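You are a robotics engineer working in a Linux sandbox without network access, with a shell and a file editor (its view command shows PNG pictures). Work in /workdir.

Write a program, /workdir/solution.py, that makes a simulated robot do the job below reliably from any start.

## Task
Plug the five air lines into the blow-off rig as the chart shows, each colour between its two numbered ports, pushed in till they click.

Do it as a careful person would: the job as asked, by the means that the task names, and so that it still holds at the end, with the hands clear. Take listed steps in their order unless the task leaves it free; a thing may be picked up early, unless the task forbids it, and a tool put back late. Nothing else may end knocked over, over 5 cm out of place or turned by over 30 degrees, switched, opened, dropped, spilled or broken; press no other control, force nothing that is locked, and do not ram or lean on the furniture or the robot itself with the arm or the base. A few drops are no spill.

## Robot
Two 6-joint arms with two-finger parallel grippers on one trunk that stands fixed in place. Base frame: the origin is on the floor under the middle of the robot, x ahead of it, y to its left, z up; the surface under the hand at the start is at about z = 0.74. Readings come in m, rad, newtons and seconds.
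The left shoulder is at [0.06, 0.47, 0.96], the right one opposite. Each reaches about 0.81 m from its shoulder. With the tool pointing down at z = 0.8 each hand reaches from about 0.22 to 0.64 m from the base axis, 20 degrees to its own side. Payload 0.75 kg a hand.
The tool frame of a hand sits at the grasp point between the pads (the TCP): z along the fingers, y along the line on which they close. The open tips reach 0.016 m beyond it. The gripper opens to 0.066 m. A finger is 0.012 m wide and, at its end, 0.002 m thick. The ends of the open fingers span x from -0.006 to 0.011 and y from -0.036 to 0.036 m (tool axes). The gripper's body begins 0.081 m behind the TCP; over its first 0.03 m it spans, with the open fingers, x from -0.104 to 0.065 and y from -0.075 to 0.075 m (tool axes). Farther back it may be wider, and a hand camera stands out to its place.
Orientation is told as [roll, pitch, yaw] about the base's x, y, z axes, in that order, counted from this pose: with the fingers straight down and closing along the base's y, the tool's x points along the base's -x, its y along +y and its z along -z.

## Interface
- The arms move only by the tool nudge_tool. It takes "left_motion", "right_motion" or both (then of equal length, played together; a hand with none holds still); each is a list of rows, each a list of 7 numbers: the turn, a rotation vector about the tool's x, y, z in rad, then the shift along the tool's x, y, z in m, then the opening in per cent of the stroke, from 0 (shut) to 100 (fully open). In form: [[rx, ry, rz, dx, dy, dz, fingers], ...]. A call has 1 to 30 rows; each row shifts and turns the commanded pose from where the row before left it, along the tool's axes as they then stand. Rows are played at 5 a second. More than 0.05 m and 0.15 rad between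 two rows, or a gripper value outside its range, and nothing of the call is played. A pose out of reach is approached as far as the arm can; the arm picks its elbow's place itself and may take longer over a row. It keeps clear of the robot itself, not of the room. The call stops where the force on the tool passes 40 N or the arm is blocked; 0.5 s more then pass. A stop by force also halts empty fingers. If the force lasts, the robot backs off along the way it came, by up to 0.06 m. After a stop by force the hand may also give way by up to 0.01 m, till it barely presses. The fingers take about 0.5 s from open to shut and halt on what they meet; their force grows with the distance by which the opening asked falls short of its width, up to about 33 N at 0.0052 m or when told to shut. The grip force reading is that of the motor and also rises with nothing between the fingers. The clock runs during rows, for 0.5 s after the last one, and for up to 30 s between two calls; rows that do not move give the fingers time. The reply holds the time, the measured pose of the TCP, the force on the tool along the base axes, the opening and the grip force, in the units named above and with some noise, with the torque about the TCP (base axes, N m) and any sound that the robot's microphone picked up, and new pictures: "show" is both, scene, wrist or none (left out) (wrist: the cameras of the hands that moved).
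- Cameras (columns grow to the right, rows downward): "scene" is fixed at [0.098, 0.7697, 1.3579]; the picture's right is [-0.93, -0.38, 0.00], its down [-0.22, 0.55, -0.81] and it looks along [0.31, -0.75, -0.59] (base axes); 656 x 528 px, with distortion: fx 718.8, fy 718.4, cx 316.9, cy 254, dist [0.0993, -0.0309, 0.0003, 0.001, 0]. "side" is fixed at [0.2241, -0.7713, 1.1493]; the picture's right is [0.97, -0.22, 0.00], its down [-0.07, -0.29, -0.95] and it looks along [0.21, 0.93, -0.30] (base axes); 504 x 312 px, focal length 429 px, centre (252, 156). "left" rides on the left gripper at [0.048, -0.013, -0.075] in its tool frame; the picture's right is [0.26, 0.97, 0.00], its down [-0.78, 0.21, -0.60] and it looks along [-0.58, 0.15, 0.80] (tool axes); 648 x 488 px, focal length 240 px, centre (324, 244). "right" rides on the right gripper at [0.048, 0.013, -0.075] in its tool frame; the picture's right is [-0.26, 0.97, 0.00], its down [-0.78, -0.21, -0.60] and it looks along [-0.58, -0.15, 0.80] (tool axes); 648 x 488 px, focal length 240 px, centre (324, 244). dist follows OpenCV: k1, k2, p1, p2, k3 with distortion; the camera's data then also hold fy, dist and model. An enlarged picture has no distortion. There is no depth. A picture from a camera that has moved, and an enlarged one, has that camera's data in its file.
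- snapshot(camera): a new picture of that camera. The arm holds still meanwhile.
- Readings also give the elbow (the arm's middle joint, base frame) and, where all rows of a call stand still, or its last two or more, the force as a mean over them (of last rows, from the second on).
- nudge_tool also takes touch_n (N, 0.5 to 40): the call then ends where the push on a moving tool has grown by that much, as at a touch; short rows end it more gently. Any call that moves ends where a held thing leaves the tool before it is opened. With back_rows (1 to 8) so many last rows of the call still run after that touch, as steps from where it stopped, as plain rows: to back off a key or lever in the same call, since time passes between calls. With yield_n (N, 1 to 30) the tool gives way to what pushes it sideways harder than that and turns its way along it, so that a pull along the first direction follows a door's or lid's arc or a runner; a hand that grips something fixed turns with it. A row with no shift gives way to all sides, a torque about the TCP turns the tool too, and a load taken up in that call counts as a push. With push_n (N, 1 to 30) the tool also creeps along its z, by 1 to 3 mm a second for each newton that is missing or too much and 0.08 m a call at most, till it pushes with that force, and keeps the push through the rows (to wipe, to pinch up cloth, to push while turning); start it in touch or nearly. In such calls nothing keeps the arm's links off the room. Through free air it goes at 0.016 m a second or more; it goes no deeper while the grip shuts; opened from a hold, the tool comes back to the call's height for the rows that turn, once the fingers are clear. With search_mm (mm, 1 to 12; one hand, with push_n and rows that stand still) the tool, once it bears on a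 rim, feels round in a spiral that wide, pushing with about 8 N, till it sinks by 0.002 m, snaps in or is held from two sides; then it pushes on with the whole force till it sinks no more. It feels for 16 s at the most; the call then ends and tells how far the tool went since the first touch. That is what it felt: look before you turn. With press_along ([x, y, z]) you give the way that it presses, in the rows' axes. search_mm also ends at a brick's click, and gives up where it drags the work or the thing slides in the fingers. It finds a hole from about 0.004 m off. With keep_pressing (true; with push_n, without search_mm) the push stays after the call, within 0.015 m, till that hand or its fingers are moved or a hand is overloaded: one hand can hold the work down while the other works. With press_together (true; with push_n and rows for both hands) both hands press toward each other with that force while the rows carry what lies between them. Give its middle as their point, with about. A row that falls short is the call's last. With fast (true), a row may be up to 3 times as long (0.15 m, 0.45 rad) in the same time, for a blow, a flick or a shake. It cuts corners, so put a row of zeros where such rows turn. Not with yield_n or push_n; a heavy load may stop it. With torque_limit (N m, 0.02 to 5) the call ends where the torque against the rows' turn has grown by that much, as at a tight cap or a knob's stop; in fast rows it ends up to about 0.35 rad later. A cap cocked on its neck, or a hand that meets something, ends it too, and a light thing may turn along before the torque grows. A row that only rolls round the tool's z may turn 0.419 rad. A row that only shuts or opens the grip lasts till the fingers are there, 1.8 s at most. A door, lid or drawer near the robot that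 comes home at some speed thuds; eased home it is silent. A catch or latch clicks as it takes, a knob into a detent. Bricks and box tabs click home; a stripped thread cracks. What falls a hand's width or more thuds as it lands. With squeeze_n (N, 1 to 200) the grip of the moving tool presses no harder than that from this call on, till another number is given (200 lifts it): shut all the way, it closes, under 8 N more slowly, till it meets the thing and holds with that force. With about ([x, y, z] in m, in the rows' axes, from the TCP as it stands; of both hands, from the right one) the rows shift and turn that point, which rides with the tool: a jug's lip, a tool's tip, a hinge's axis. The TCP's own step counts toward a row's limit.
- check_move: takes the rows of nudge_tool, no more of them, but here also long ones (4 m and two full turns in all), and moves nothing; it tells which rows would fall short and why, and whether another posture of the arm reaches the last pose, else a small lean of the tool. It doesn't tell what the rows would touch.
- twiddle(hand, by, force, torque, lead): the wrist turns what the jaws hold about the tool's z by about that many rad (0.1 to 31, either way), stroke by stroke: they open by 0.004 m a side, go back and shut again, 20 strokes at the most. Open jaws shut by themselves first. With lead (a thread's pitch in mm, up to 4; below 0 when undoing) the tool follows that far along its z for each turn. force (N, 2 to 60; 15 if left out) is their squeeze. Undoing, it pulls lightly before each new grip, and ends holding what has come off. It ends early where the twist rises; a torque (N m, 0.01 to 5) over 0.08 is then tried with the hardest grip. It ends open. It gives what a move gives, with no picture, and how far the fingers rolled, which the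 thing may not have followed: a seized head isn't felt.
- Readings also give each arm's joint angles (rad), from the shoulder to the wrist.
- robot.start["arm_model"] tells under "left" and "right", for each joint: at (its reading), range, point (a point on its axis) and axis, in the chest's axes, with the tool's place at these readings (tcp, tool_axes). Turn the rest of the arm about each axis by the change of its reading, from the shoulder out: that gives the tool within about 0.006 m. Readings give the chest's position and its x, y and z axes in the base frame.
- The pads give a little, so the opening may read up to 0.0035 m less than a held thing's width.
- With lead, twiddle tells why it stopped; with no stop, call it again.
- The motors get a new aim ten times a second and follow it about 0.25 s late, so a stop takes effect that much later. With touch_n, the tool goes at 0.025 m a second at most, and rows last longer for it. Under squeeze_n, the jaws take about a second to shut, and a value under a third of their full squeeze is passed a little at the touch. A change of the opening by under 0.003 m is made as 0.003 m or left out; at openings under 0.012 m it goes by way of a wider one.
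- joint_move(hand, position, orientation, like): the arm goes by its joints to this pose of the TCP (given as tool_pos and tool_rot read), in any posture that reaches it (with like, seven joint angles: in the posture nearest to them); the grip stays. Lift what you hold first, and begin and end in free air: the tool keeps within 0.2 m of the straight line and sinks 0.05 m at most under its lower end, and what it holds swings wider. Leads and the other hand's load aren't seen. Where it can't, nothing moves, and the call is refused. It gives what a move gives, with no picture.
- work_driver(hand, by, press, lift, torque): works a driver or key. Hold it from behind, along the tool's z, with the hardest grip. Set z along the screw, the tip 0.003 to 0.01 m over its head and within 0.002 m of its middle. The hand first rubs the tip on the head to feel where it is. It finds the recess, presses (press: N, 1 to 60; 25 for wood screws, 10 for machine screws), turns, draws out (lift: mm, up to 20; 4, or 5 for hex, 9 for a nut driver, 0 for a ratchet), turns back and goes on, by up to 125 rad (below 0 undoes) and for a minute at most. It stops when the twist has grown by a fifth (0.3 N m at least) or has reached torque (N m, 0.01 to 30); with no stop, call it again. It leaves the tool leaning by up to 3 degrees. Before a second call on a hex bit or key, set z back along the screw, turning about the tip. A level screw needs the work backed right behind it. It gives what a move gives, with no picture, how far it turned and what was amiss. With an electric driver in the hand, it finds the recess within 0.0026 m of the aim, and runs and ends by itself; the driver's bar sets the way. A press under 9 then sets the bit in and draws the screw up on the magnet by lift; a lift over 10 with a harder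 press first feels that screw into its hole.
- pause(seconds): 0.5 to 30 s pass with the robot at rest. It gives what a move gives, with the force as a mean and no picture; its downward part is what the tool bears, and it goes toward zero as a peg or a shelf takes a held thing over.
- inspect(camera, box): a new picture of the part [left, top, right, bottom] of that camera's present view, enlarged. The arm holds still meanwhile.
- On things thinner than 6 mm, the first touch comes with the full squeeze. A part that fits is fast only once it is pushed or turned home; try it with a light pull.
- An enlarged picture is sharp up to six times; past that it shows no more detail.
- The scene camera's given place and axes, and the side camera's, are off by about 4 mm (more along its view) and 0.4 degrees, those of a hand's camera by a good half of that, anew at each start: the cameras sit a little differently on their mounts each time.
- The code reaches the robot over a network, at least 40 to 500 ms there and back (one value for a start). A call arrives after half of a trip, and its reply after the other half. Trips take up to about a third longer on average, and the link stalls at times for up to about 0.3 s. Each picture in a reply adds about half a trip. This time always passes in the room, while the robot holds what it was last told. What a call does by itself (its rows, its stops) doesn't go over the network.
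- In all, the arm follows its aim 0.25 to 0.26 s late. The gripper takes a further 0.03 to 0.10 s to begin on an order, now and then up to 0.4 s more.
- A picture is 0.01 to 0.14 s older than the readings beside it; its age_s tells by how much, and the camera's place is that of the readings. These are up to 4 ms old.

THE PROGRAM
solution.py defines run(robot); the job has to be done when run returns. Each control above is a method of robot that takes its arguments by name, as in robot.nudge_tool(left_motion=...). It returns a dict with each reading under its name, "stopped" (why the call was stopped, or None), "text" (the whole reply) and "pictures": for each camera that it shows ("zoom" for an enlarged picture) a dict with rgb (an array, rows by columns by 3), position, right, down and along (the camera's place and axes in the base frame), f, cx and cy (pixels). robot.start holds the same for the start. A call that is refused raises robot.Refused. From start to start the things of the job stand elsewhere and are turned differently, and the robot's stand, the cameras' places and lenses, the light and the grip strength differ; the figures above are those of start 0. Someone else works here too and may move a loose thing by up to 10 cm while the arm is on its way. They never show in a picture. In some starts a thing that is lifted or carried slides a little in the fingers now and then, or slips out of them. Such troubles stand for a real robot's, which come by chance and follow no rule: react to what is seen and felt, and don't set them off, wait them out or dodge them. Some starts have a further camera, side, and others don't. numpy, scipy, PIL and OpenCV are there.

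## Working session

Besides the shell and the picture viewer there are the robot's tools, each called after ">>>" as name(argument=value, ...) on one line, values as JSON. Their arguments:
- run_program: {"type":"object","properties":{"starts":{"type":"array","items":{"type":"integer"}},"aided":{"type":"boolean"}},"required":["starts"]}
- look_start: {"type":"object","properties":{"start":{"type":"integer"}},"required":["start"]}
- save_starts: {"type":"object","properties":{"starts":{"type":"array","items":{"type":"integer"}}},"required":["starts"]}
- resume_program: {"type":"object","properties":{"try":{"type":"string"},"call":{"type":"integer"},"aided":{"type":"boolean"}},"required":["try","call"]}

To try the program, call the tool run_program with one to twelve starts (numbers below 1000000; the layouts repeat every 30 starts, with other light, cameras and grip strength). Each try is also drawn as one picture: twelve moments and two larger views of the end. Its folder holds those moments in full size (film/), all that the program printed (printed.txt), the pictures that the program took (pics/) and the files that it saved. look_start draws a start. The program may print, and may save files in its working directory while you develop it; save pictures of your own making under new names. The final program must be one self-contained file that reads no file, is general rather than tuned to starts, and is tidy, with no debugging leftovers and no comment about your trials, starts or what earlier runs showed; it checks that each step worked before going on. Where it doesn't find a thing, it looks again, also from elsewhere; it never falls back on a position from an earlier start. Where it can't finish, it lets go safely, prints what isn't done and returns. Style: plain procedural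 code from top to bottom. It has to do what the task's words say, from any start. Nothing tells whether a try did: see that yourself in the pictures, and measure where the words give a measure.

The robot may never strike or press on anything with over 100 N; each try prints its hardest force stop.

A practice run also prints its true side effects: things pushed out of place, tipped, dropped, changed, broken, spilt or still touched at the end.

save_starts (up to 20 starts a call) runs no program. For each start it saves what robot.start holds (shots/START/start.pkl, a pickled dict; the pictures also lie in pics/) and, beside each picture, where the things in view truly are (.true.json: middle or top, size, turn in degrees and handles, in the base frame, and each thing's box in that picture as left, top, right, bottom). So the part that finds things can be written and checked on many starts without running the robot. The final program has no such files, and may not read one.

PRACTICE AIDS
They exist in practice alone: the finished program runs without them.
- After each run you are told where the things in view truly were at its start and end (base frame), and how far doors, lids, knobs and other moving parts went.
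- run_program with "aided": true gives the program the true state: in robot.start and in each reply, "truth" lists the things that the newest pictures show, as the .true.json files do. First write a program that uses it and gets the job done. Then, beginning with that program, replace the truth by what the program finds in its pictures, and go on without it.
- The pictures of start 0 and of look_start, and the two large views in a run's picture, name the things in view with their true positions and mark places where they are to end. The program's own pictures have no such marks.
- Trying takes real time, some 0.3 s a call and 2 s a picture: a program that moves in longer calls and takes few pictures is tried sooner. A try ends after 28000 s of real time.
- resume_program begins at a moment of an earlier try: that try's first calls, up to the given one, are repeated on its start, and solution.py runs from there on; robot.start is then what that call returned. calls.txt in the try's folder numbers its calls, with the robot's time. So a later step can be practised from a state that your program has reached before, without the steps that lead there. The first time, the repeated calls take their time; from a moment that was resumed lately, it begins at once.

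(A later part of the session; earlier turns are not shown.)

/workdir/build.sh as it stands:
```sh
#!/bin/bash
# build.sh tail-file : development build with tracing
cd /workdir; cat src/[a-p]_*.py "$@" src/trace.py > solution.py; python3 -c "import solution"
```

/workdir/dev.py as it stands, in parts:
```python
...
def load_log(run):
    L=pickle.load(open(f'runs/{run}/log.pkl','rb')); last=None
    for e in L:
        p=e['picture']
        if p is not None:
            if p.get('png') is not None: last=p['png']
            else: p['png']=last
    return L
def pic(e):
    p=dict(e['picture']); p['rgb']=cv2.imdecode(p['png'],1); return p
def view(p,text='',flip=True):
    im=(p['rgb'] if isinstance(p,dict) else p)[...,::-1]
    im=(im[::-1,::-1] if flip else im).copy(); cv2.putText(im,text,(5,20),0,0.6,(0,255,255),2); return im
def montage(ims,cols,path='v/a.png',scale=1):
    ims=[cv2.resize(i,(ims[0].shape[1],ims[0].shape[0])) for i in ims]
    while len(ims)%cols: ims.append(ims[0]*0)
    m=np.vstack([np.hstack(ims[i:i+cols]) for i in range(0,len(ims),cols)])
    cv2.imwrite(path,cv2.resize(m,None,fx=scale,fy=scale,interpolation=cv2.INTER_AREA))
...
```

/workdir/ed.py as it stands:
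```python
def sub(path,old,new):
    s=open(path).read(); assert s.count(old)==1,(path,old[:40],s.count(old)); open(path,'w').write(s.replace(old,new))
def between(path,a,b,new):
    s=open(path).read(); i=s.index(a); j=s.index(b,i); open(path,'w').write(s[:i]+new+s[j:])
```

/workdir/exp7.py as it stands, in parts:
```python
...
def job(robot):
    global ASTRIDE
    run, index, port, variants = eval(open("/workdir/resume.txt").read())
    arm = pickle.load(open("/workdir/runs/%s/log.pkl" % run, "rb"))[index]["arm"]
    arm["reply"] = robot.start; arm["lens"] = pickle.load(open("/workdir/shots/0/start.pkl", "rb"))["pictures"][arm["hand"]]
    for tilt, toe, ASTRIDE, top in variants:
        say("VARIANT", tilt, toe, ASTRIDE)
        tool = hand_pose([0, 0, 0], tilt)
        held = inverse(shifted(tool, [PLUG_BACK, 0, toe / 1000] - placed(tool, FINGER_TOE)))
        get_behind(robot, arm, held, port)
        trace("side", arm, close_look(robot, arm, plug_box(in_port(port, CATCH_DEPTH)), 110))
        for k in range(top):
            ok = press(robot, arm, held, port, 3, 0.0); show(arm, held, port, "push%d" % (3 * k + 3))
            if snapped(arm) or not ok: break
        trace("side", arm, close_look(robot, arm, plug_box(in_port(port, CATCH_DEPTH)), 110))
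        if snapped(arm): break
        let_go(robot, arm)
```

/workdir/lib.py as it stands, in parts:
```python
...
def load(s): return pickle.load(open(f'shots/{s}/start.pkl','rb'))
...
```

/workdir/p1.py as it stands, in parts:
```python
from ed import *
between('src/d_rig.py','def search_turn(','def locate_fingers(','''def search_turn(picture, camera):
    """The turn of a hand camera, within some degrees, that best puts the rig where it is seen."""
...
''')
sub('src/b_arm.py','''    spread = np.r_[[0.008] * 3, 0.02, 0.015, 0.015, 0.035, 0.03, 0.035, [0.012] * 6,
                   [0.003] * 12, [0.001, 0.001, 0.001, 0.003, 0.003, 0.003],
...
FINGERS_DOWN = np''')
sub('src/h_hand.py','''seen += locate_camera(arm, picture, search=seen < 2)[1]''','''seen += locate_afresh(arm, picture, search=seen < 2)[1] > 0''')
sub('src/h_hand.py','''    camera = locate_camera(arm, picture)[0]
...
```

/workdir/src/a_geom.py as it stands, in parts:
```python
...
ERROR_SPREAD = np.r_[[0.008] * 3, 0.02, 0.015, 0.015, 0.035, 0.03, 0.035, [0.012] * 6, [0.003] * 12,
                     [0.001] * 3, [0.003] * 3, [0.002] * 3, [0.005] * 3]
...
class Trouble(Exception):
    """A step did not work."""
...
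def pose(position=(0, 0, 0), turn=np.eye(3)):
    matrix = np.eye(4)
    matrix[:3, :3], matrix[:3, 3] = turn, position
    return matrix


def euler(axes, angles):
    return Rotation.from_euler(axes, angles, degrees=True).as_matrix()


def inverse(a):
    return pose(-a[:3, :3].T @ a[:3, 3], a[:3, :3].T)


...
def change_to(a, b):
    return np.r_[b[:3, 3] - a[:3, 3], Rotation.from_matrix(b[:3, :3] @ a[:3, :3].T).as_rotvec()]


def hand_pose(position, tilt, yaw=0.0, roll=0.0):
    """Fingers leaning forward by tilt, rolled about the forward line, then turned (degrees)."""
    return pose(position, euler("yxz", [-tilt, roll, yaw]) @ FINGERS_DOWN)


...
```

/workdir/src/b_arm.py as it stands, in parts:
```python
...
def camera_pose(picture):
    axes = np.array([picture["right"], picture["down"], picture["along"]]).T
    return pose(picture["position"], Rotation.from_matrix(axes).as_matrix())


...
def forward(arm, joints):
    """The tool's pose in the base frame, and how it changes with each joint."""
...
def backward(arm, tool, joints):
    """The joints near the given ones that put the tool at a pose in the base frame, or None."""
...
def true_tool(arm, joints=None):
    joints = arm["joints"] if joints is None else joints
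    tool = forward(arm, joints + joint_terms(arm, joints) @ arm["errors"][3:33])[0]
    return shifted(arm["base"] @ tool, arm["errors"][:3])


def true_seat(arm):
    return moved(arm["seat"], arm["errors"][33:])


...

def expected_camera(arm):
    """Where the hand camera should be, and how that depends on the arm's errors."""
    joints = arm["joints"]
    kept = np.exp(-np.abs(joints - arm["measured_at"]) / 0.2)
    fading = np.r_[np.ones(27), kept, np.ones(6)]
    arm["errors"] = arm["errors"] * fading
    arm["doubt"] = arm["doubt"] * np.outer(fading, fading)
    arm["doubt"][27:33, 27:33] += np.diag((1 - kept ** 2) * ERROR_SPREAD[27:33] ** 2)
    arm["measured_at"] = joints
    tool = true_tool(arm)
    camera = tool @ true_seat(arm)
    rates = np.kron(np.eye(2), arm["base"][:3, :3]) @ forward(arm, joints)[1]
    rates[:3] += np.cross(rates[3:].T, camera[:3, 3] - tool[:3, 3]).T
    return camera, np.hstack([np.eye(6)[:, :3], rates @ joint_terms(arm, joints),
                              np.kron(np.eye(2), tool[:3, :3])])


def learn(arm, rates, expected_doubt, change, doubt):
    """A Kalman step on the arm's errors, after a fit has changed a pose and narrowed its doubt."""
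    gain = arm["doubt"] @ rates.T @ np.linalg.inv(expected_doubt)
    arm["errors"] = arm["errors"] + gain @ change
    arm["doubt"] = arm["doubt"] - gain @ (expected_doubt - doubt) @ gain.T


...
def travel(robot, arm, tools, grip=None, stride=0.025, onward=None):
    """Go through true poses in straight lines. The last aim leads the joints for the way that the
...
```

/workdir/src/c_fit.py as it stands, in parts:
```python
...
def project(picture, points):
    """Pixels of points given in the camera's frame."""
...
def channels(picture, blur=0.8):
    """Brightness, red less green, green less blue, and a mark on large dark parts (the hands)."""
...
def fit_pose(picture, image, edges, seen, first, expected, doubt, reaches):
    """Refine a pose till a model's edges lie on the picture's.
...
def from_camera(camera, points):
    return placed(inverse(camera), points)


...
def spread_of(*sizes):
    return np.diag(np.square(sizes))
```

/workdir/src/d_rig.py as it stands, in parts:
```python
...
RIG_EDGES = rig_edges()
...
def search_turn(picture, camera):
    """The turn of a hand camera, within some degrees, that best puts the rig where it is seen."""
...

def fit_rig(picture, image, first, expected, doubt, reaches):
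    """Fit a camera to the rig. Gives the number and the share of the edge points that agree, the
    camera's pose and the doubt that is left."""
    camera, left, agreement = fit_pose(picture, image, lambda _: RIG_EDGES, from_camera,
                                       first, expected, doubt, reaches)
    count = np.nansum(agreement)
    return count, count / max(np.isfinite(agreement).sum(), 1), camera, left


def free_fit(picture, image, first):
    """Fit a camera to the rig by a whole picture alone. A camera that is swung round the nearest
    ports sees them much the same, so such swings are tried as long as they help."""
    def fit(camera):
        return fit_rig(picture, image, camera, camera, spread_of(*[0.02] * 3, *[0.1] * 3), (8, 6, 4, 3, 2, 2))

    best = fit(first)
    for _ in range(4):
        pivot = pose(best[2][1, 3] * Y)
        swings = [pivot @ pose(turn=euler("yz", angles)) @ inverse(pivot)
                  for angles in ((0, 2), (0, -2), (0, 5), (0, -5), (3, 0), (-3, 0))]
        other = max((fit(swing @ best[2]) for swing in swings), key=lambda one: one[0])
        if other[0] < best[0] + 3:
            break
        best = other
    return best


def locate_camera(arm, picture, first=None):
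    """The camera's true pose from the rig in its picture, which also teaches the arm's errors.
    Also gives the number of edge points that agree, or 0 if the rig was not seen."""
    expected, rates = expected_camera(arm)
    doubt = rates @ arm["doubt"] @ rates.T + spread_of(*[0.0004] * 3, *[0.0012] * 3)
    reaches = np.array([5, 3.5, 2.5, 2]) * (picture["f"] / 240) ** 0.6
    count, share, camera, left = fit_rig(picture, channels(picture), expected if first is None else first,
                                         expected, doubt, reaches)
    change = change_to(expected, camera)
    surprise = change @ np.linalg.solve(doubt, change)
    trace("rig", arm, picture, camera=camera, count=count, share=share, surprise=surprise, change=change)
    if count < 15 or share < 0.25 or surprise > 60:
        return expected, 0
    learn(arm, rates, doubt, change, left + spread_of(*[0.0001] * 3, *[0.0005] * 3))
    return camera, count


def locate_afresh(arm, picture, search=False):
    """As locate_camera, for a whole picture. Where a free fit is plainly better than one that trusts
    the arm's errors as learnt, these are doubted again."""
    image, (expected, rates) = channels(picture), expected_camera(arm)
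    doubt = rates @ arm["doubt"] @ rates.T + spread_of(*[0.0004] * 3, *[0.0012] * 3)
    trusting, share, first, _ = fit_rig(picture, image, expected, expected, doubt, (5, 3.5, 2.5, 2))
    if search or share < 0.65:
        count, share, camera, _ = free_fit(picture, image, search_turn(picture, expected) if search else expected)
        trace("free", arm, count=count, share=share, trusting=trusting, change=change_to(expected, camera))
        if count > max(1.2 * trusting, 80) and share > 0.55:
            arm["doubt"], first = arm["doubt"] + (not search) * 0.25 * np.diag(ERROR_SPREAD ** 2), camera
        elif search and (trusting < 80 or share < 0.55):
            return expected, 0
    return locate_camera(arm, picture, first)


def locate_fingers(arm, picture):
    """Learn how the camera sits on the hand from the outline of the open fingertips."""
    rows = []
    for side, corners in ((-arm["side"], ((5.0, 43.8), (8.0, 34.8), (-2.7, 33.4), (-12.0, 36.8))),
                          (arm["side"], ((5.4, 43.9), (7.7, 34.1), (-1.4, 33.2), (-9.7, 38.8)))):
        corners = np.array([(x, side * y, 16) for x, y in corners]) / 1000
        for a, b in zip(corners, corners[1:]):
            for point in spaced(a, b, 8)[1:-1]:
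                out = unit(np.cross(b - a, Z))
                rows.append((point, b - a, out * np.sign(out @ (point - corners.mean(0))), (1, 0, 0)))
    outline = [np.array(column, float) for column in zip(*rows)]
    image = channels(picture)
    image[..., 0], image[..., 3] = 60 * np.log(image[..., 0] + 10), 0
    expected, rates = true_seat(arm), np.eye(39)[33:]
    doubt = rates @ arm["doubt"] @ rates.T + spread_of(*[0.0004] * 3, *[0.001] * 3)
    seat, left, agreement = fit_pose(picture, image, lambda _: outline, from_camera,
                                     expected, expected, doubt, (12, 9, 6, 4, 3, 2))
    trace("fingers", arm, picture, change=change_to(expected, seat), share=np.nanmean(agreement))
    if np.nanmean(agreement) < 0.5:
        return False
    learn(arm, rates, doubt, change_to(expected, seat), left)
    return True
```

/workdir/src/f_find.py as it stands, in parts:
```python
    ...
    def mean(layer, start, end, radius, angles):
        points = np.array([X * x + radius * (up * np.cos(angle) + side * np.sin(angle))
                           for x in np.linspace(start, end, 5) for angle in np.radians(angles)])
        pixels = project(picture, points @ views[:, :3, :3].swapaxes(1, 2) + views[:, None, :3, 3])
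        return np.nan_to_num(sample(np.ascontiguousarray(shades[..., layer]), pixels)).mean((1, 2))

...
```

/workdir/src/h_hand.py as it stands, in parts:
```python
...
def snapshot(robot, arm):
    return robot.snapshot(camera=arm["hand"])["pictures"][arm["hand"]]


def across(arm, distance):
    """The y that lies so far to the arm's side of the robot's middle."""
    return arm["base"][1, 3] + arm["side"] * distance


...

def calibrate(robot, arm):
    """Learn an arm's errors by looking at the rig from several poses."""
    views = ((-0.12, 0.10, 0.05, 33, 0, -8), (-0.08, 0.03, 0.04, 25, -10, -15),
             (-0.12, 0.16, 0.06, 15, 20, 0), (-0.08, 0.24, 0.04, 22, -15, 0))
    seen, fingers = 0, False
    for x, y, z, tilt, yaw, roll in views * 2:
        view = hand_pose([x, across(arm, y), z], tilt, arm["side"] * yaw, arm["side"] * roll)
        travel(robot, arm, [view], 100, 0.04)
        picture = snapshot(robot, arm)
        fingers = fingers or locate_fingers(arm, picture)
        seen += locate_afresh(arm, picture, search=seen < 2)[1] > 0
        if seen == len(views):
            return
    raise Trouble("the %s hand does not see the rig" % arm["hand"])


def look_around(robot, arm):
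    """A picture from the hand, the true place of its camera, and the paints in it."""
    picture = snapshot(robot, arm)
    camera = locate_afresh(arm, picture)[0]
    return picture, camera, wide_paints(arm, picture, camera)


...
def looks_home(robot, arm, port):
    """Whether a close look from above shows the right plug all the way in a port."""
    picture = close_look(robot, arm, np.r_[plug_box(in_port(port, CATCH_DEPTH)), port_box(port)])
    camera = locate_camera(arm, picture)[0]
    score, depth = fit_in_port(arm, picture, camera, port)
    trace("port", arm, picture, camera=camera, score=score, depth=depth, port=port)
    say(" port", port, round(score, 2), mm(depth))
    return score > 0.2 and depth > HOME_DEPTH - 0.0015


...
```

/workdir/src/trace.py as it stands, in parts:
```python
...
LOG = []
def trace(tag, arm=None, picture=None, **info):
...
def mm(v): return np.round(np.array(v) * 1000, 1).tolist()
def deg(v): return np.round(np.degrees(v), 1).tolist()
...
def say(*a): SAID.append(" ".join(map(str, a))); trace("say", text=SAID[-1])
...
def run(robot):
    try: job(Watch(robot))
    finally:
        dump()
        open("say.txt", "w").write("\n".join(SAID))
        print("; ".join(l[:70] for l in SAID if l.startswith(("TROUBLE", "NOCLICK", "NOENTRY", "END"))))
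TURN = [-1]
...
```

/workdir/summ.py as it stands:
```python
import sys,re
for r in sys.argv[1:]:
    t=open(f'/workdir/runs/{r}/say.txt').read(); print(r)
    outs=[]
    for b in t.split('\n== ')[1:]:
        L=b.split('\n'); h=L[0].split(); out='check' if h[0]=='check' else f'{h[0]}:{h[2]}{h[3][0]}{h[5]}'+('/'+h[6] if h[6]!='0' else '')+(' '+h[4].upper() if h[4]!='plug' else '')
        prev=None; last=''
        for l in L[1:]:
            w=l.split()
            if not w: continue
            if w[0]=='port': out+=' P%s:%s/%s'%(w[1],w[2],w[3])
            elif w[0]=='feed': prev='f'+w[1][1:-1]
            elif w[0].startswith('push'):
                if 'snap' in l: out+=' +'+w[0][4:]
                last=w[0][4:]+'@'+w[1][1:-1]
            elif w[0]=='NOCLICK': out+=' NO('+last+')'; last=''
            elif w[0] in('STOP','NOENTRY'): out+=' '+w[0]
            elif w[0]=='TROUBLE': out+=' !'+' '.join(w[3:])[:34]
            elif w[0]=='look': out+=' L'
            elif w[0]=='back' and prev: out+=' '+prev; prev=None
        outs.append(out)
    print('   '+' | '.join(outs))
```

```bash
cd /workdir && cat > t45.py <<'E'
from dev import *
import sys, time
def overlay(p,cams,text):
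    im=p['rgb'].copy()
    for cam,col in zip(cams,((255,0,255),(0,255,0))):
      for u in project(p,from_camera(cam,RIG_EDGES[0])):
        if abs(u).max()<2000: im[int(np.clip(round(u[1]),0,487)),int(np.clip(round(u[0]),0,647))]=col
    return view(im,text)
run,hand,N=sys.argv[1],sys.argv[2],int(sys.argv[3])
L=load_log(run)
es=[e for e in L if e['tag'] in('rig','fingers') and e['arm']['hand']==hand]
arm=copy.deepcopy(es[0]['arm']); arm['reply']={'text':''}; seen=0; ims=[]
arm['errors']*=0; arm['doubt']=np.diag(ERROR_SPREAD**2)
for n,e in enumerate(es[:N]):
    arm['joints']=e['arm']['joints']; p=pic(e)
    if e['tag']=='fingers': locate_fingers(arm,p); continue
    S.LOG.clear(); exp,rates=expected_camera(arm); sd=np.sqrt(np.diag(rates@arm['doubt']@rates.T))
    if p['f']<241: ok=locate_afresh(arm,p,search=seen<2)[1]>0
    else: ok=locate_camera(arm,p)[1]>0
    seen+=ok
    r=[x for x in S.LOG if x['tag']=='rig'][0]; fr=[x for x in S.LOG if x['tag']=='free']
    print(n,'f%d'%p['f'],np.round(arm['joints'],2),'sd',mm(sd[:3].max()),deg(sd[3:].max()),'%d/%.2f/%.0f'%(r['count'],r['share'],r['surprise']),mm(r['change'][:3]),deg(r['change'][3:]),'was %d'%e['count'],'FREE %d vs %d'%(fr[0]['count'],fr[0]['trusting']) if fr else '')
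    if fr and n>4 and fr[0]['count']>1.2*fr[0]['trusting']: ims.append(overlay(p,[exp,r['camera']],str(n)))
montage(ims[:6],2)
E
python3 t45.py 024_start6 right 26
```

```text
1 f240 [ 0.95  0.52  1.76 -0.81  0.55  1.63] sd 11.9 2.7 271/0.85/2 [-8.1, -1.0, -2.3] [1.3, 0.2, 1.6] was 271 FREE 271 vs 25
2 f240 [ 0.86  0.73  1.35 -0.17  0.6   0.87] sd 3.0 0.7 200/0.74/3 [1.7, -0.6, 0.8] [0.6, -0.6, -0.1] was 200 FREE 200 vs 84
3 f240 [ 0.81  0.53  1.59 -0.31  0.98  1.34] sd 1.2 0.4 114/0.66/1 [-0.3, 0.5, 0.6] [0.2, 0.0, 0.1] was 115 
4 f240 [ 0.57  0.42  1.89 -0.27  0.52  0.53] sd 1.5 0.4 52/0.74/1 [0.2, 0.5, 1.0] [0.2, -0.1, -0.0] was 52 
5 f240 [ 0.51  0.    1.87 -0.08  1.17  0.37] sd 2.1 0.4 86/0.66/1 [3.9, 1.2, 4.9] [0.5, -0.3, 0.0] was 17 FREE 88 vs 17
6 f240 [ 0.51  0.    1.87 -0.08  1.17  0.37] sd 2.5 0.4 121/0.64/1 [0.9, -1.7, 5.2] [0.6, -0.4, 0.1] was 7 FREE 121 vs 15
7 f240 [ 0.88  0.84  1.12 -0.24  0.94  0.65] sd 5.9 0.7 17/0.10/1 [-1.9, -0.5, 0.2] [-0.4, 0.1, 0.1] was 142 FREE 41 vs 17
8 f240 [ 0.95  0.55  1.08 -0.14  1.44  0.8 ] sd 4.6 0.7 161/0.60/3 [-4.5, 1.0, -10.6] [-1.0, -0.1, 0.3] was 161 FREE 162 vs 31
9 f240 [ 0.51 -0.01  1.87 -0.08  1.16  0.38] sd 3.6 0.7 110/0.64/1 [1.6, 0.4, -3.7] [-0.2, 1.0, -0.2] was 108 FREE 109 vs 23
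10 f240 [ 0.51 -0.01  1.87 -0.08  1.16  0.38] sd 2.3 0.4 135/0.64/2 [-1.4, -2.2, 5.1] [0.5, -0.5, -0.1] was 19 FREE 134 vs 19
11 f240 [ 0.9   0.62  1.18 -0.15  1.23  0.79] sd 5.4 0.6 110/0.55/1 [0.1, 1.1, -2.3] [-0.2, -0.2, 0.2] was 111 FREE 112 vs 110
12 f240 [ 0.7   0.34  1.71 -0.12  0.98  0.6 ] sd 1.6 0.4 83/0.70/3 [-0.6, 0.3, -2.3] [-0.2, 0.2, 0.1] was 84 
13 f240 [ 0.51 -0.01  1.87 -0.08  1.15  0.38] sd 1.4 0.3 111/0.61/6 [-0.3, 0.0, -1.3] [-0.2, 0.5, -0.1] was 105 FREE 112 vs 110
14 f240 [ 0.9   0.63  1.18 -0.14  1.23  0.79] sd 1.2 0.3 117/0.58/1 [0.7, 0.5, -0.1] [0.1, -0.2, 0.0] was 117 FREE 118 vs 117
15 f240 [ 0.7   0.34  1.72 -0.13  0.99  0.6 ] sd 1.1 0.2 83/0.71/0 [-0.2, 0.1, -0.6] [-0.0, -0.0, 0.0] was 83 
16 f240 [ 0.51 -0.01  1.87 -0.08  1.16  0.38] sd 1.2 0.3 112/0.63/1 [0.0, -0.2, 0.6] [0.1, 0.0, -0.0] was 96 FREE 112 vs 112
17 f240 [ 0.95  0.8   1.23 -0.41  0.85  0.96] sd 1.9 0.4 119/0.75/0 [0.4, 0.1, 0.2] [0.0, 0.0, -0.2] was 119 
18 f240 [ 0.95  0.55  1.09 -0.14  1.44  0.81] sd 1.1 0.3 155/0.58/1 [0.1, -0.0, -0.0] [-0.0, -0.1, 0.2] was 153 FREE 157 vs 154
19 f240 [ 0.51 -0.02  1.88 -0.07  1.16  0.38] sd 1.1 0.3 101/0.56/4 [-0.6, -0.6, -0.7] [-0.3, 0.3, 0.0] was 116 FREE 118 vs 101
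20 f240 [ 0.51 -0.02  1.88 -0.07  1.16  0.38] sd 1.0 0.2 141/0.61/1 [2.4, 0.2, 2.2] [0.6, -0.3, -0.0] was 19 FREE 140 vs 15
21 f240 [ 0.9   0.63  1.17 -0.14  1.23  0.79] sd 3.4 0.4 135/0.60/1 [-1.5, 0.4, -2.2] [-0.4, 0.2, -0.1] was 135 FREE 136 vs 135
22 f240 [ 0.7   0.34  1.71 -0.13  0.99  0.6 ] sd 1.2 0.3 75/0.68/4 [-1.3, -0.5, -1.7] [-0.3, 0.2, 0.1] was 75 
23 f240 [ 0.51 -0.01  1.87 -0.08  1.15  0.38] sd 1.3 0.3 99/0.53/2 [-0.3, -0.5, -0.6] [-0.1, 0.3, -0.1] was 82 FREE 99 vs 99
24 f240 [ 0.9   0.63  1.18 -0.15  1.23  0.79] sd 1.1 0.3 102/0.54/0 [0.0, -0.1, 0.1] [-0.1, -0.1, 0.0] was 102 FREE 102 vs 102
25 f240 [ 0.7   0.34  1.72 -0.13  0.99  0.6 ] sd 1.0 0.2 88/0.74/1 [-0.5, -0.1, -0.8] [-0.1, 0.1, -0.0] was 88 
```

```bash
cd /workdir && cat > t46.py <<'E'
from dev import *
L=load_log('024_start6'); es=[e for e in L if e['tag'] in('rig','fingers') and e['arm']['hand']=='right']
ims=[]
for n in (5,6,9,10,19,20):
    e=es[n]; p=pic(e); exp=true_tool(e['arm'])@true_seat(e['arm'])
    im=p['rgb'][::-1,::-1][230:340,150:480]; im=cv2.resize(im,None,fx=3,fy=3,interpolation=cv2.INTER_CUBIC)
    for u in project(p,from_camera(exp,RIG_EDGES[0])):
        v=((np.array([647,487])-u)-[150,230]+0.5)*3
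        if abs(v).max()<3000: cv2.circle(im,(int(v[0]),int(v[1])),1,(255,0,255),-1)
    ims.append(view(im,'%d t=%s age %s'%(n,e['arm']['time'],p.get('age_s')),False)); print(n,e['arm']['joints'],p['position'],e['count'])
montage(ims,2)
E
python3 t46.py
```

```text
5 [ 0.5106  0.0002  1.8705 -0.0804  1.1674  0.3686] [ 0.3303 -0.2966  1.0451] 17.63115575087543
6 [ 0.5106  0.0002  1.8705 -0.0804  1.1674  0.3686] [ 0.3298 -0.2975  1.0496] 7.473416025576173
9 [ 0.5121 -0.0128  1.8653 -0.0774  1.1626  0.3782] [ 0.3299 -0.2951  1.0463] 108.85939078364368
10 [ 0.5121 -0.0128  1.8653 -0.0774  1.1626  0.3782] [ 0.3277 -0.2974  1.0504] 19.794542749168983
19 [ 0.5114 -0.017   1.8758 -0.0717  1.1563  0.3835] [ 0.3279 -0.2955  1.0445] 116.98178956196853
20 [ 0.5114 -0.017   1.8758 -0.0717  1.1563  0.3835] [ 0.3266 -0.2978  1.0486] 19.988897530275143
```

View /workdir/v/a.png

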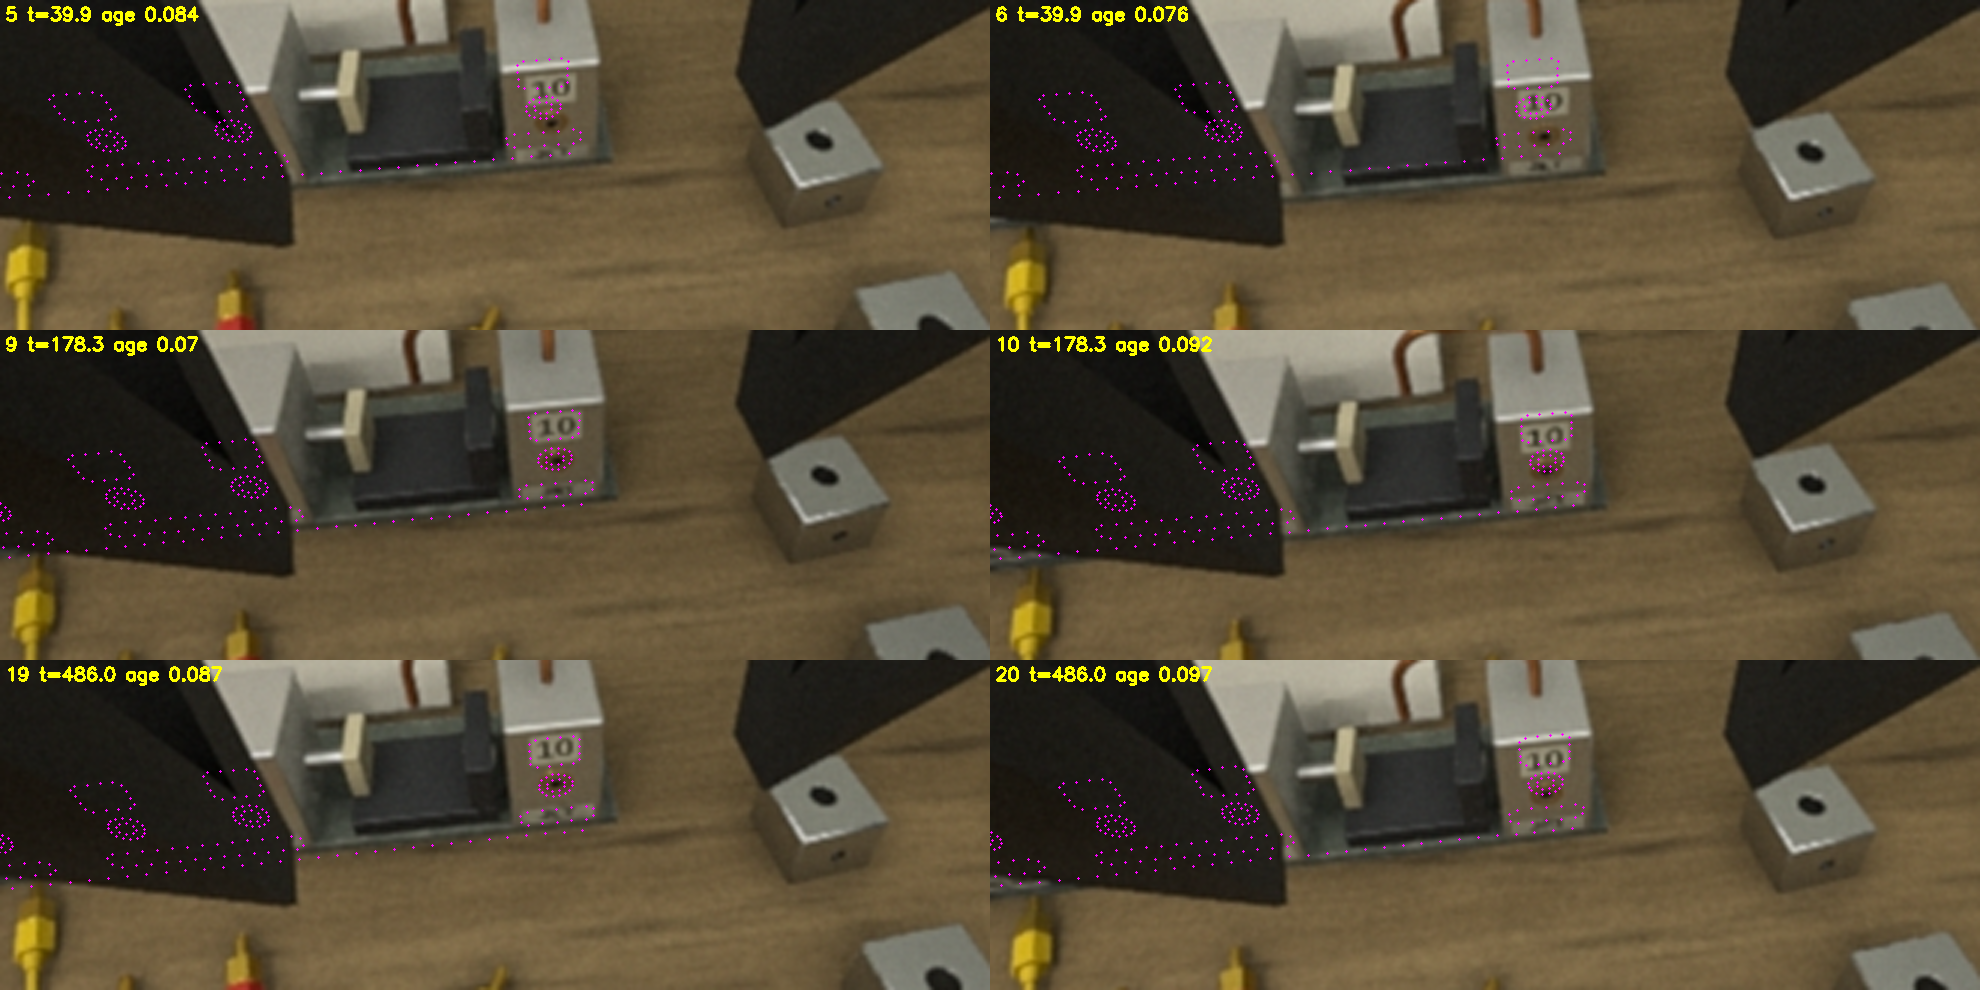

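```bash
cd /workdir && cat > t47.py <<'E'
from dev import *
import glob,os
W=[];Zm=[]
for run in sorted(os.path.basename(r) for r in glob.glob('runs/028*')):
    for e in load_log(run):
        if e['tag']=='rig':
            a=e['arm']; c=change_to(forward(a,a['joints'])[0]@a['seat'],camera_pose(e['picture']))
            (W if e['picture']['f']<241 else Zm).append(np.r_[c[:3]*1000,np.degrees(c[3:])])
for A in (W,Zm):
    A=np.array(A); n=np.linalg.norm(A[:,:3],axis=1)
    print(len(A),np.percentile(n,[10,50,75,90,97,100]).round(2),np.percentile(np.linalg.norm(A[:,3:],axis=1),[10,50,75,90,97,100]).round(2),A[n>1].mean(0))
s=pickle.load(open('shots/0/start.pkl','rb')); print(list(s))
E
python3 t47.py; grep -n "snapshot\|inspect" runs/028_start10/calls.txt | head -3
```

```text
567 [0.21 0.48 1.02 4.6  7.06 8.8 ] [0.04 0.1  0.15 0.88 1.22 1.56] [-0.8949 -0.2883  3.2908  0.1021 -0.5489 -0.0218]
443 [0.2  0.43 0.56 0.65 0.77 1.11] [0.04 0.08 0.1  0.12 0.14 0.18] [-0.2896  0.0011 -0.238   0.0348  0.0442 -0.0517]
['stopped', 'text', 'time', 'left_tool_pos', 'left_tool_rot', 'left_wrist_force', 'left_moment', 'left_grip_width', 'left_grip_force', 'left_joint angles', 'left_elbow', 'right_tool_pos', 'right_tool_rot', 'right_wrist_force', 'right_moment', 'right_grip_width', 'right_grip_force', 'right_joint angles', 'right_elbow', 'chest position', 'chest axes', 'pictures', 'arm_model']
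4:4 19.3 s snapshot
6:6 21.9 s snapshot
8:8 24.6 s snapshot
```

```bash
cd /workdir && cat > p2.py <<'E'
from ed import *
sub('src/b_arm.py','''def expected_camera(arm):
    """Where the hand camera should be, and how that depends on the arm's errors."""
    joints = arm["joints"]
''','''def expected_camera(arm, picture):
    """Where the hand camera should truly be, and how that depends on the arm's errors. An arm creeps
    while it waits, so its joints are read anew from the picture's data."""
    joints = backward(arm, camera_pose(picture) @ inverse(arm["seat"]), arm["joints"])
    joints = arm["joints"] = arm["joints"] if joints is None else joints
''')
sub('src/d_rig.py','''    expected, rates = expected_camera(arm)
''','''    expected, rates = expected_camera(arm, picture)
''')
sub('src/d_rig.py','''channels(picture), expected_camera(arm)''','''channels(picture), expected_camera(arm, picture)''')
E
python3 p2.py && ./build.sh && time OMP_NUM_THREADS=1 OPENBLAS_NUM_THREADS=1 python3 t44.py $(cd runs; ls -d 028* 024*) 2>/dev/null | cut -d' ' -f1,2,7-
```

```text
start15 l wide n48 sh [0.55 0.65] (was 0.65) free 26; zoom n45 sh 0.56 (was 0.56) fail 0; surp95 1 diff 0.2 redo []
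start15 r wide n53 sh [0.51 0.69] (was 0.69) free 23; zoom n5 sh 0.52 (was 0.52) fail 0; surp95 1 diff 0.3 redo []
start18 l wide n24 sh [0.52 0.73] (was 0.63) free 11; zoom n21 sh 0.56 (was 0.47) fail 0; surp95 1 diff 5.0 redo []
start18 r wide n28 sh [0.58 0.69] (was 0.67) free 9; zoom n34 sh 0.59 (was 0.55) fail 0; surp95 1 diff 0.3 redo []
start21 l wide n38 sh [0.52 0.71] (was 0.71) free 14; zoom n35 sh 0.58 (was 0.57) fail 0; surp95 1 diff 0.2 redo []
start21 r wide n32 sh [0.49 0.62] (was 0.55) free 23; zoom n35 sh 0.56 (was 0.55) fail 0; surp95 1 diff 0.3 redo []
start24 l wide n32 sh [0.43 0.6 ] (was 0.44) free 22; zoom n30 sh 0.58 (was 0.54) fail 0; surp95 1 diff 3.5 redo []
start24 r wide n29 sh [0.59 0.72] (was 0.69) free 9; zoom n24 sh 0.57 (was 0.56) fail 1; surp95 2 diff 0.4 redo []
start5 l wide n28 sh [0.58 0.71] (was 0.71) free 10; zoom n37 sh 0.52 (was 0.52) fail 0; surp95 1 diff 0.2 redo []
start5 r wide n12 sh [0.67 0.83] (was 0.76) free 3; zoom n0 sh nan (was nan) fail 0; surp95 1 diff 4.8 redo []
start6 l wide n35 sh [0.41 0.61] (was 0.61) free 24; zoom n30 sh 0.49 (was 0.49) fail 4; surp95 1 diff 0.2 redo []
start6 r wide n41 sh [0.41 0.61] (was 0.57) free 29; zoom n26 sh 0.55 (was 0.52) fail 5; surp95 1 diff 0.3 redo []
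start1 l wide n39 sh [0.48 0.63] (was 0.63) free 27; zoom n31 sh 0.57 (was 0.57) fail 0; surp95 1 diff 0.2 redo []
start1 r wide n45 sh [0.55 0.69] (was 0.68) free 21; zoom n19 sh 0.58 (was 0.58) fail 0; surp95 1 diff 0.2 redo []
start10 l wide n48 sh [0.43 0.69] (was 0.67) free 22; zoom n31 sh 0.54 (was 0.54) fail 2; surp95 1 diff 0.2 redo []
start10 r wide n76 sh [0.57 0.73] (was 0.35) free 32; zoom n54 sh 0.53 (was 0.32) fail 1; surp95 1 diff 3.2 redo []
start12 l wide n30 sh [0.55 0.72] (was 0.71) free 10; zoom n31 sh 0.52 (was 0.52) fail 0; surp95 1 diff 0.2 redo []
start12 r wide n23 sh [0.5  0.57] (was 0.51) free 19; zoom n19 sh 0.51 (was 0.50) fail 0; surp95 1 diff 0.3 redo []
start19 l wide n34 sh [0.49 0.59] (was 0.59) free 24; zoom n45 sh 0.52 (was 0.52) fail 0; surp95 1 diff 0.2 redo []
start19 r wide n16 sh [0.51 0.66] (was 0.22) free 5; zoom n5 sh 0.59 (was 0.59) fail 2; surp95 2 diff 1.3 redo []
start25 l wide n25 sh [0.53 0.72] (was 0.71) free 11; zoom n21 sh 0.57 (was 0.57) fail 0; surp95 3 diff 0.2 redo []
start25 r wide n29 sh [0.47 0.55] (was 0.31) free 21; zoom n31 sh 0.51 (was 0.51) fail 2; surp95 3 diff 2.1 redo []
start4 l wide n38 sh [0.57 0.74] (was 0.73) free 14; zoom n32 sh 0.57 (was 0.57) fail 0; surp95 1 diff 0.2 redo []
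start4 r wide n30 sh [0.59 0.7 ] (was 0.67) free 14; zoom n19 sh 0.57 (was 0.56) fail 1; surp95 1 diff 0.3 redo []
start7 l wide n55 sh [0.47 0.52] (was 0.52) free 48; zoom n32 sh 0.56 (was 0.56) fail 1; surp95 1 diff 0.2 redo []
start7 r wide n31 sh [0.47 0.61] (was 0.53) free 21; zoom n19 sh 0.52 (was 0.52) fail 0; surp95 1 diff 0.5 redo []
start9 l wide n23 sh [0.56 0.76] (was 0.75) free 9; zoom n25 sh 0.50 (was 0.51) fail 3; surp95 3 diff 0.2 redo []
start9 r wide n25 sh [0.57 0.75] (was 0.67) free 7; zoom n29 sh 0.55 (was 0.54) fail 1; surp95 2 diff 0.2 redo []
real	2m10.382s
user	3m53.636s
sys	0m18.398s
```

```bash
cd /workdir && cat > p3.py <<'E'
from ed import *
between('src/d_rig.py','def fit_rig(','def locate_fingers(','''def free_fit(picture, image, first):
    """A camera's pose by a whole picture of the rig alone. A camera that is swung round the nearest
    ports sees them much the same, so such swings are tried as long as they help."""
    def fit(guess):
        camera, _, agreement = fit_pose(picture, image, lambda _: RIG_EDGES, from_camera, guess, guess,
                                        spread_of(*[0.02] * 3, *[0.1] * 3), (8, 6, 4, 3, 2, 2))
        return np.nansum(agreement), camera

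    count, camera = fit(first)
    for _ in range(4):
        pivot = pose(camera[1, 3] * Y)
        swings = [pivot @ pose(turn=euler("yz", angles)) @ inverse(pivot)
                  for angles in ((0, 2), (0, -2), (0, 5), (0, -5), (3, 0), (-3, 0))]
        best = max((fit(swing @ camera) for swing in swings), key=lambda one: one[0])
        if best[0] < count + 3:
            break
        count, camera = best
    return camera


def locate_camera(arm, picture, search=False):
    """The camera's true pose from the rig in its picture, which also teaches the arm's errors.
    Also gives the share of the rig's edges that agree, or 0 if the rig was not seen."""
    expected, rates = expected_camera(arm, picture)
    doubt = rates @ arm["doubt"] @ rates.T + spread_of(*[0.0004] * 3, *[0.0012] * 3)
    image, reaches = channels(picture), np.array([5, 3.5, 2.5, 2]) * (picture["f"] / 240) ** 0.6
    first = free_fit(picture, image, search_turn(picture, expected)) if search else expected
    camera, left, agreement = fit_pose(picture, image, lambda _: RIG_EDGES, from_camera,
                                       first, expected, doubt, reaches)
    count, change = np.nansum(agreement), change_to(expected, camera)
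    share = count / max(np.isfinite(agreement).sum(), 1)
    surprise = change @ np.linalg.solve(doubt, change)
    trace("rig", arm, picture, camera=camera, count=count, share=share, surprise=surprise, change=change)
    if count < (80 if search else 15) or share < 0.25 or surprise > 60:
        return expected, 0
    learn(arm, rates, doubt, change, left + spread_of(*[0.0001] * 3, *[0.0005] * 3))
    return camera, share


''')
between('src/h_hand.py','def calibrate(','def look_around(','''def calibrate(robot, arm):
    """Learn an arm's errors by looking at the rig from several poses. Where a picture does not bear
    out those before it, all that was learnt is dropped."""
    views = ((-0.12, 0.10, 0.05, 33, 0, -8), (-0.08, 0.03, 0.04, 25, -10, -15),
             (-0.12, 0.16, 0.06, 15, 20, 0), (-0.08, 0.24, 0.04, 22, -15, 0))
    for attempt in range(4):
        arm["errors"], arm["doubt"], fingers = 0 * ERROR_SPREAD, np.diag(ERROR_SPREAD ** 2), False
        for index, (x, y, z, tilt, yaw, roll) in enumerate(views):
            view = hand_pose([x - 0.01 * attempt, across(arm, y + 0.015 * attempt), z],
                             tilt, arm["side"] * yaw, arm["side"] * roll)
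            travel(robot, arm, [view], 100, 0.04)
            picture = snapshot(robot, arm)
            fingers = fingers or locate_fingers(arm, picture)
            if locate_camera(arm, picture, search=index < 2)[1] < 0.45 - 0.05 * attempt:
                say("RECAL", arm["hand"], index)
                break
        else:
            return
    raise Trouble("the %s hand does not see the rig" % arm["hand"])


''')
sub('src/h_hand.py','locate_afresh(arm, picture)[0]','locate_camera(arm, picture)[0]')
sub('src/trace.py','("TROUBLE", "NOCLICK", "NOENTRY", "END")','("TROUBLE", "NOCLICK", "NOENTRY", "END", "RECAL")')
E
python3 p3.py && ./build.sh && python3 summ.py 028_start9 028_start7 028_start1; grep -n "" runs/028_start9/say.txt | sed -n 3,45p | cut -c1-170
```

```text
028_start9
   0:6l20 f8.2 STOP NO(24@4.6) STOP NO(27@4.7) STOP NO(28@7.8) +15 | 1:2l20 f7.8 +18 | 2:1l20 f8.7 +21 | 3:3l20 f8.3 STOP NO(21@7.2) +18 | 4:5r20 f8.9 +18 | 5:4r25 f8.9 STOP +15 | 6:9r25 f9.0 +18 | 7:8r20 f9.3 +15 | 8:7r25 f8.1 +18 | 9:10r15 f8.0 +18 | check P1:0.52/13.4 P2:0.57/13.2 P3:0.52/13.4 P4:0.45/13.3 P5:0.53/13.0 P6:0.4/13.8 P7:0.38/14.1 P8:0.55/13.8 P9:0.64/13.7 P10:0.41/14.1
028_start7
   0:6l20 f8.0 +21 | 1:2l20 f7.6 +18 | 2:1l20 f7.5 STOP NO(24@10.4) +21 | 3:3l20 f7.8 +18 | 4:4l30/-11 f8.7 +18 | 5:5l25 f7.7 +18 | 6:8r25 f9.0 +15 | 7:9l20 LAY !the plug is not where it was seen | 8:9l20 LAY !the plug is not where it was seen | 9:9l20 LAY !the plug is not where it was seen | 10:10r15 f8.7 +18 | 11:7r15 f7.9 +18 | 12:9l20 LAY !the plug is not where it was seen | 13:9l20 LAY !the plug is not where it was seen | 14:9l10 TUG | 15:9l20 LAY | 16:9l20 LAY | 17:9l25 TUG | 18:9r15 f7.9 +15 | check P1:0.45/13.7 P2:0.47/13.9 P3:0.44/13.5 P4:0.45/13.3 P5:0.52/13.6 P6:0.41/12.9 P7:0.29/13.7 P8:0.52/13.8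 P9:0.53/13.8 P10:0.45/13.4
028_start1
   0:5l25 f9.1 +15 L | 1:6l20 f8.0 +18 L L L L L | 2:2l25 f9.0 +18 L L L L L | 3:1l20/11 f8.6 +18 L | 4:3l20 f8.3 +18 L | 5:4r20 LAY | 6:4l20 f8.5 +15 L | 7:8r25 f8.0 +15 | 8:9l20 LAY L | 9:9r20 f7.9 +15 | 10:7r25 f8.2 +18 | 11:10r20 f8.3 +15 | check P1:0.46/13.8 P2:0.47/14.2 P3:0.46/13.9 P4:0.48/13.2 P5:0.54/13.7 P6:0.38/13.8 P7:0.34/14.8 P8:0.49/13.4 P9:0.62/13.8 P10:0.42/13.7
3:== 0 green 6 left plug 20 0 [-75.8, 204.5, -32.6] -9  cost 0.7 t 55.4 call 25
4: lying [([0.3, 0.4, -0.8], [1.2, 0.6, 0.8]), ([1.5, 48.5, -1.6], [0.6, 1.0, 11.3])]
5: over [2.3, -1.8, 18.5]
6: at grasp [1.8, 0.0, 2.4] [-0.2, -1.0, 0.1] [3.7, -1.6, 11.4]
7: width 0.0151 32.5
8: held 0.53 [0.2, 2.3, -1.5] [-0.7, 0.2, -0.9] [] tip [-71.1, 208.3, 20.4] [-7.5, 0.1]
9: roll -32 0.75 [0.81, 0.89, 1.24, 0.23, 0.4, 0.62]
10: held 0.53 [-0.9, 0.1, 1.2] [-0.4, 0.4, 0.2] [(56, 0.76, [0.6, 0.6, 0.6])] tip [-20.9, 2.4, -1.0] [-0.1, -0.3]
11: held 0.5 [-0.1, 0.0, 0.2] [-0.2, -0.4, 0.2] [(62, 0.77, [-0.4, 0.6, 0.1])] tip [-9.8, -0.7, -0.1] [0.1, 0.1]
12: held 0.38 [-0.0, -0.0, -0.0] [0.0, 0.0, -0.0] [(61, 0.74, [0.3, 0.0, 0.1])] tip [-2.1, -0.4, -0.3] [-0.1, 0.0]
13:   start [-2.1, -0.4, -0.3] [-0.1, 0.0] [-14.8, 12.0, 4.0] [-0.16, -0.3, 0.05] [-0.7, 0.9, 4.4, 0.9, -0.0, 2.0]  []
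14:   in [0.3, -0.3, 0.1] [-0.1, 0.0] [-13.86, 12.25, 3.13] [-0.19, -0.34, 0.04] [-1.7, 2.4, 2.1, 1.7, 1.1, 0.5]  []
15:   in [3.9, -0.4, -0.6] [-0.2, -0.1] [-16.95, 14.67, 4.99] [-0.17, -0.37, 0.1] [-1.5, -0.8, 7.7, 1.7, -4.8, -0.4]  []
16:   feed [4.6, -0.2, -0.3] [-0.2, -0.4] [-16.91, 12.41, 3.78] [0.01, 0.13, -0.06] [-9.4, -4.8, 9.8, -6.4, -13.8, 2.4]  []
17:   feed [5.6, -0.2, -0.5] [-0.4, -0.3] [-19.86, 12.56, 2.48] [-0.11, 0.02, -0.06] [-18.8, -10.1, 15.3, 3.2, -22.8, -4.0]  []
18:   feed [8.2, 0.2, 0.2] [-0.3, -0.1] [-8.08, -0.33, 0.71] [0.35, 0.43, -0.22] [-24.1, -14.1, 14.4, -10.2, -19.6, 6.7]  []
19:   back [-6.9, 0.1, 8.4] [-0.2, 0.6] [-13.3, 11.5, 3.6] [-0.13, -0.32, 0.09] [0.1, 12.0, 0.4, 5.1, -4.3, -1.8]  []
20:   near [0.7, -0.1, -0.1] [-0.3, 0.6] [-12.9, 11.0, 3.2] [-0.13, -0.35, 0.08] [-2.6, 12.0, -4.7, 2.8, 0.5, -1.3]  []
21:   push3 [4.3, -2.4, -1.2] [-0.7, 0.3] [-13.32, 3.71, 2.41] [-0.11, -0.31, -0.01] [-26.2, 1.3, 3.8, -0.1, -10.3, -6.9]  []
22:   push6 [4.3, -1.8, -1.8] [-1.0, 0.2] [-5.52, -8.53, 2.04] [0.29, 0.33, -0.37] [-41.9, -5.9, 4.8, -13.0, -14.6, 2.2]  []
23:   push9 [4.1, -1.1, -2.1] [-1.2, 0.1] [-15.97, -3.82, -0.28] [-0.27, -0.23, -0.07] [-57.0, -14.1, 5.0, -16.6, -21.4, 2.9]  []
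24:   push12 [4.3, -1.2, -1.7] [-1.7, 0.3] [-19.65, -5.53, -1.63] [-0.2, -0.16, -0.16] [-69.6, -22.8, 3.2, -24.6, -25.7, 15.2]  []
25:   push15 [4.3, -1.0, -1.6] [-1.5, 0.2] [-20.44, -7.72, -2.84] [-0.11, 0.03, -0.24] [-84.9, -29.9, 1.8, -22.8, -27.8, 4.5]  []
26:   push18 [4.8, -1.7, 0.2] [-1.8, 0.4] [-22.23, -8.46, -2.76] [0.26, 0.5, -0.41] [-99.1, -36.3, 5.0, -20.4, -35.7, 3.3]  []
27:   push21 [4.9, -1.9, 0.6] [-2.0, 0.5] [-17.84, -16.65, -4.11] [0.18, 0.51, -0.35] [-115.2, -37.0, 5.8, -24.1, -38.4, 2.9]  []
28:  STOP nudge_tool stopped in row 3 (left hand): the arm was blocked (hand on something outside); the commanded pose is now the measured one
29:   push24 [4.6, -2.2, 1.0] [-2.2, 0.5] [-15.14, -23.15, -3.74] [-0.21, -0.21, 0.11] [0.0, 0.0, 0.0, 0.0, 0.0, 0.0] stopped in row 3 (left hand): the arm was blocked (h
30:NOCLICK 6
31:   back [-8.9, 0.0, 6.8] [0.2, 0.4] [-12.8, 13.2, 3.3] [-0.13, -0.24, -0.06] [-3.2, 12.0, -8.9, 9.0, 3.5, -9.0]  []
32:   near [0.4, 0.4, -0.1] [0.2, 0.4] [-12.3, 13.3, 3.8] [-0.19, -0.21, -0.08] [-3.2, 10.3, -8.3, 8.8, 4.3, -8.8]  []
33:   push3 [4.6, -1.7, -0.6] [-0.3, 0.3] [-18.98, 13.76, 3.98] [-0.18, -0.21, -0.12] [-21.4, 6.2, -1.8, -3.1, -3.4, -3.2]  []
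34:   push6 [5.2, -1.7, -1.2] [-0.6, 0.5] [-6.02, -7.38, 4.16] [0.42, 0.37, -0.05] [-35.8, 1.8, -4.2, -11.6, 3.0, 3.6]  []
35:   push9 [5.3, -1.7, -1.5] [-0.9, 0.5] [-17.44, -0.23, 2.03] [-0.15, -0.2, -0.26] [-51.6, -5.3, -2.9, -17.1, 1.6, 5.4]  []
36:   push12 [5.4, -1.3, -1.8] [-0.9, 0.5] [-14.05, -9.05, 0.69] [0.27, 0.24, -0.26] [-67.1, -13.1, -1.6, -23.0, -1.6, 4.5]  []
37:   push15 [5.3, -1.1, -1.9] [-1.2, 0.6] [-20.73, -4.7, -1.85] [0.15, 0.38, -0.17] [-82.2, -21.4, -2.4, -24.0, -4.6, 3.7]  []
38:   push18 [5.3, -1.0, -2.0] [-1.2, 0.7] [-10.62, -21.48, -3.18] [0.3, 0.63, -0.08] [-96.9, -29.0, -6.8, -24.6, -2.0, -2.7]  []
39:   push21 [5.2, -1.3, -1.5] [-1.6, 0.9] [-15.37, -19.3, -6.93] [-0.31, 0.15, -0.25] [-111.8, -37.1, -8.5, -23.0, -4.6, -0.7]  []
40:   push24 [5.1, -1.4, -1.2] [-1.9, 1.2] [-9.33, -30.58, -8.67] [0.2, 0.47, -0.13] [-126.9, -42.1, -14.4, -25.4, 0.4, -0.7]  []
41:  STOP nudge_tool stopped in row 3 (left hand): the arm was blocked (hand on something outside); the commanded pose is now the measured one
42:   push27 [4.7, -1.9, -0.7] [-2.7, 1.3] [-10.32, -32.58, -10.85] [-0.26, -0.19, -0.05] [0.0, 0.0, 0.0, 0.0, 0.0, 0.0] stopped in row 3 (left hand): the arm was blocked
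43:NOCLICK 6
44:   back [-8.6, -0.2, 7.2] [-0.1, 0.5] [-12.3, 11.3, 4.4] [0.01, -0.15, 0.01] [-1.8, 12.0, -7.3, -3.4, 2.0, 3.1]  []
45:   near [1.2, -0.6, -0.2] [-0.0, 0.6] [-14.2, 11.2, 4.1] [-0.14, -0.33, 0.11] [-0.9, 8.0, -2.0, -3.5, 3.3, 2.8]  []
```

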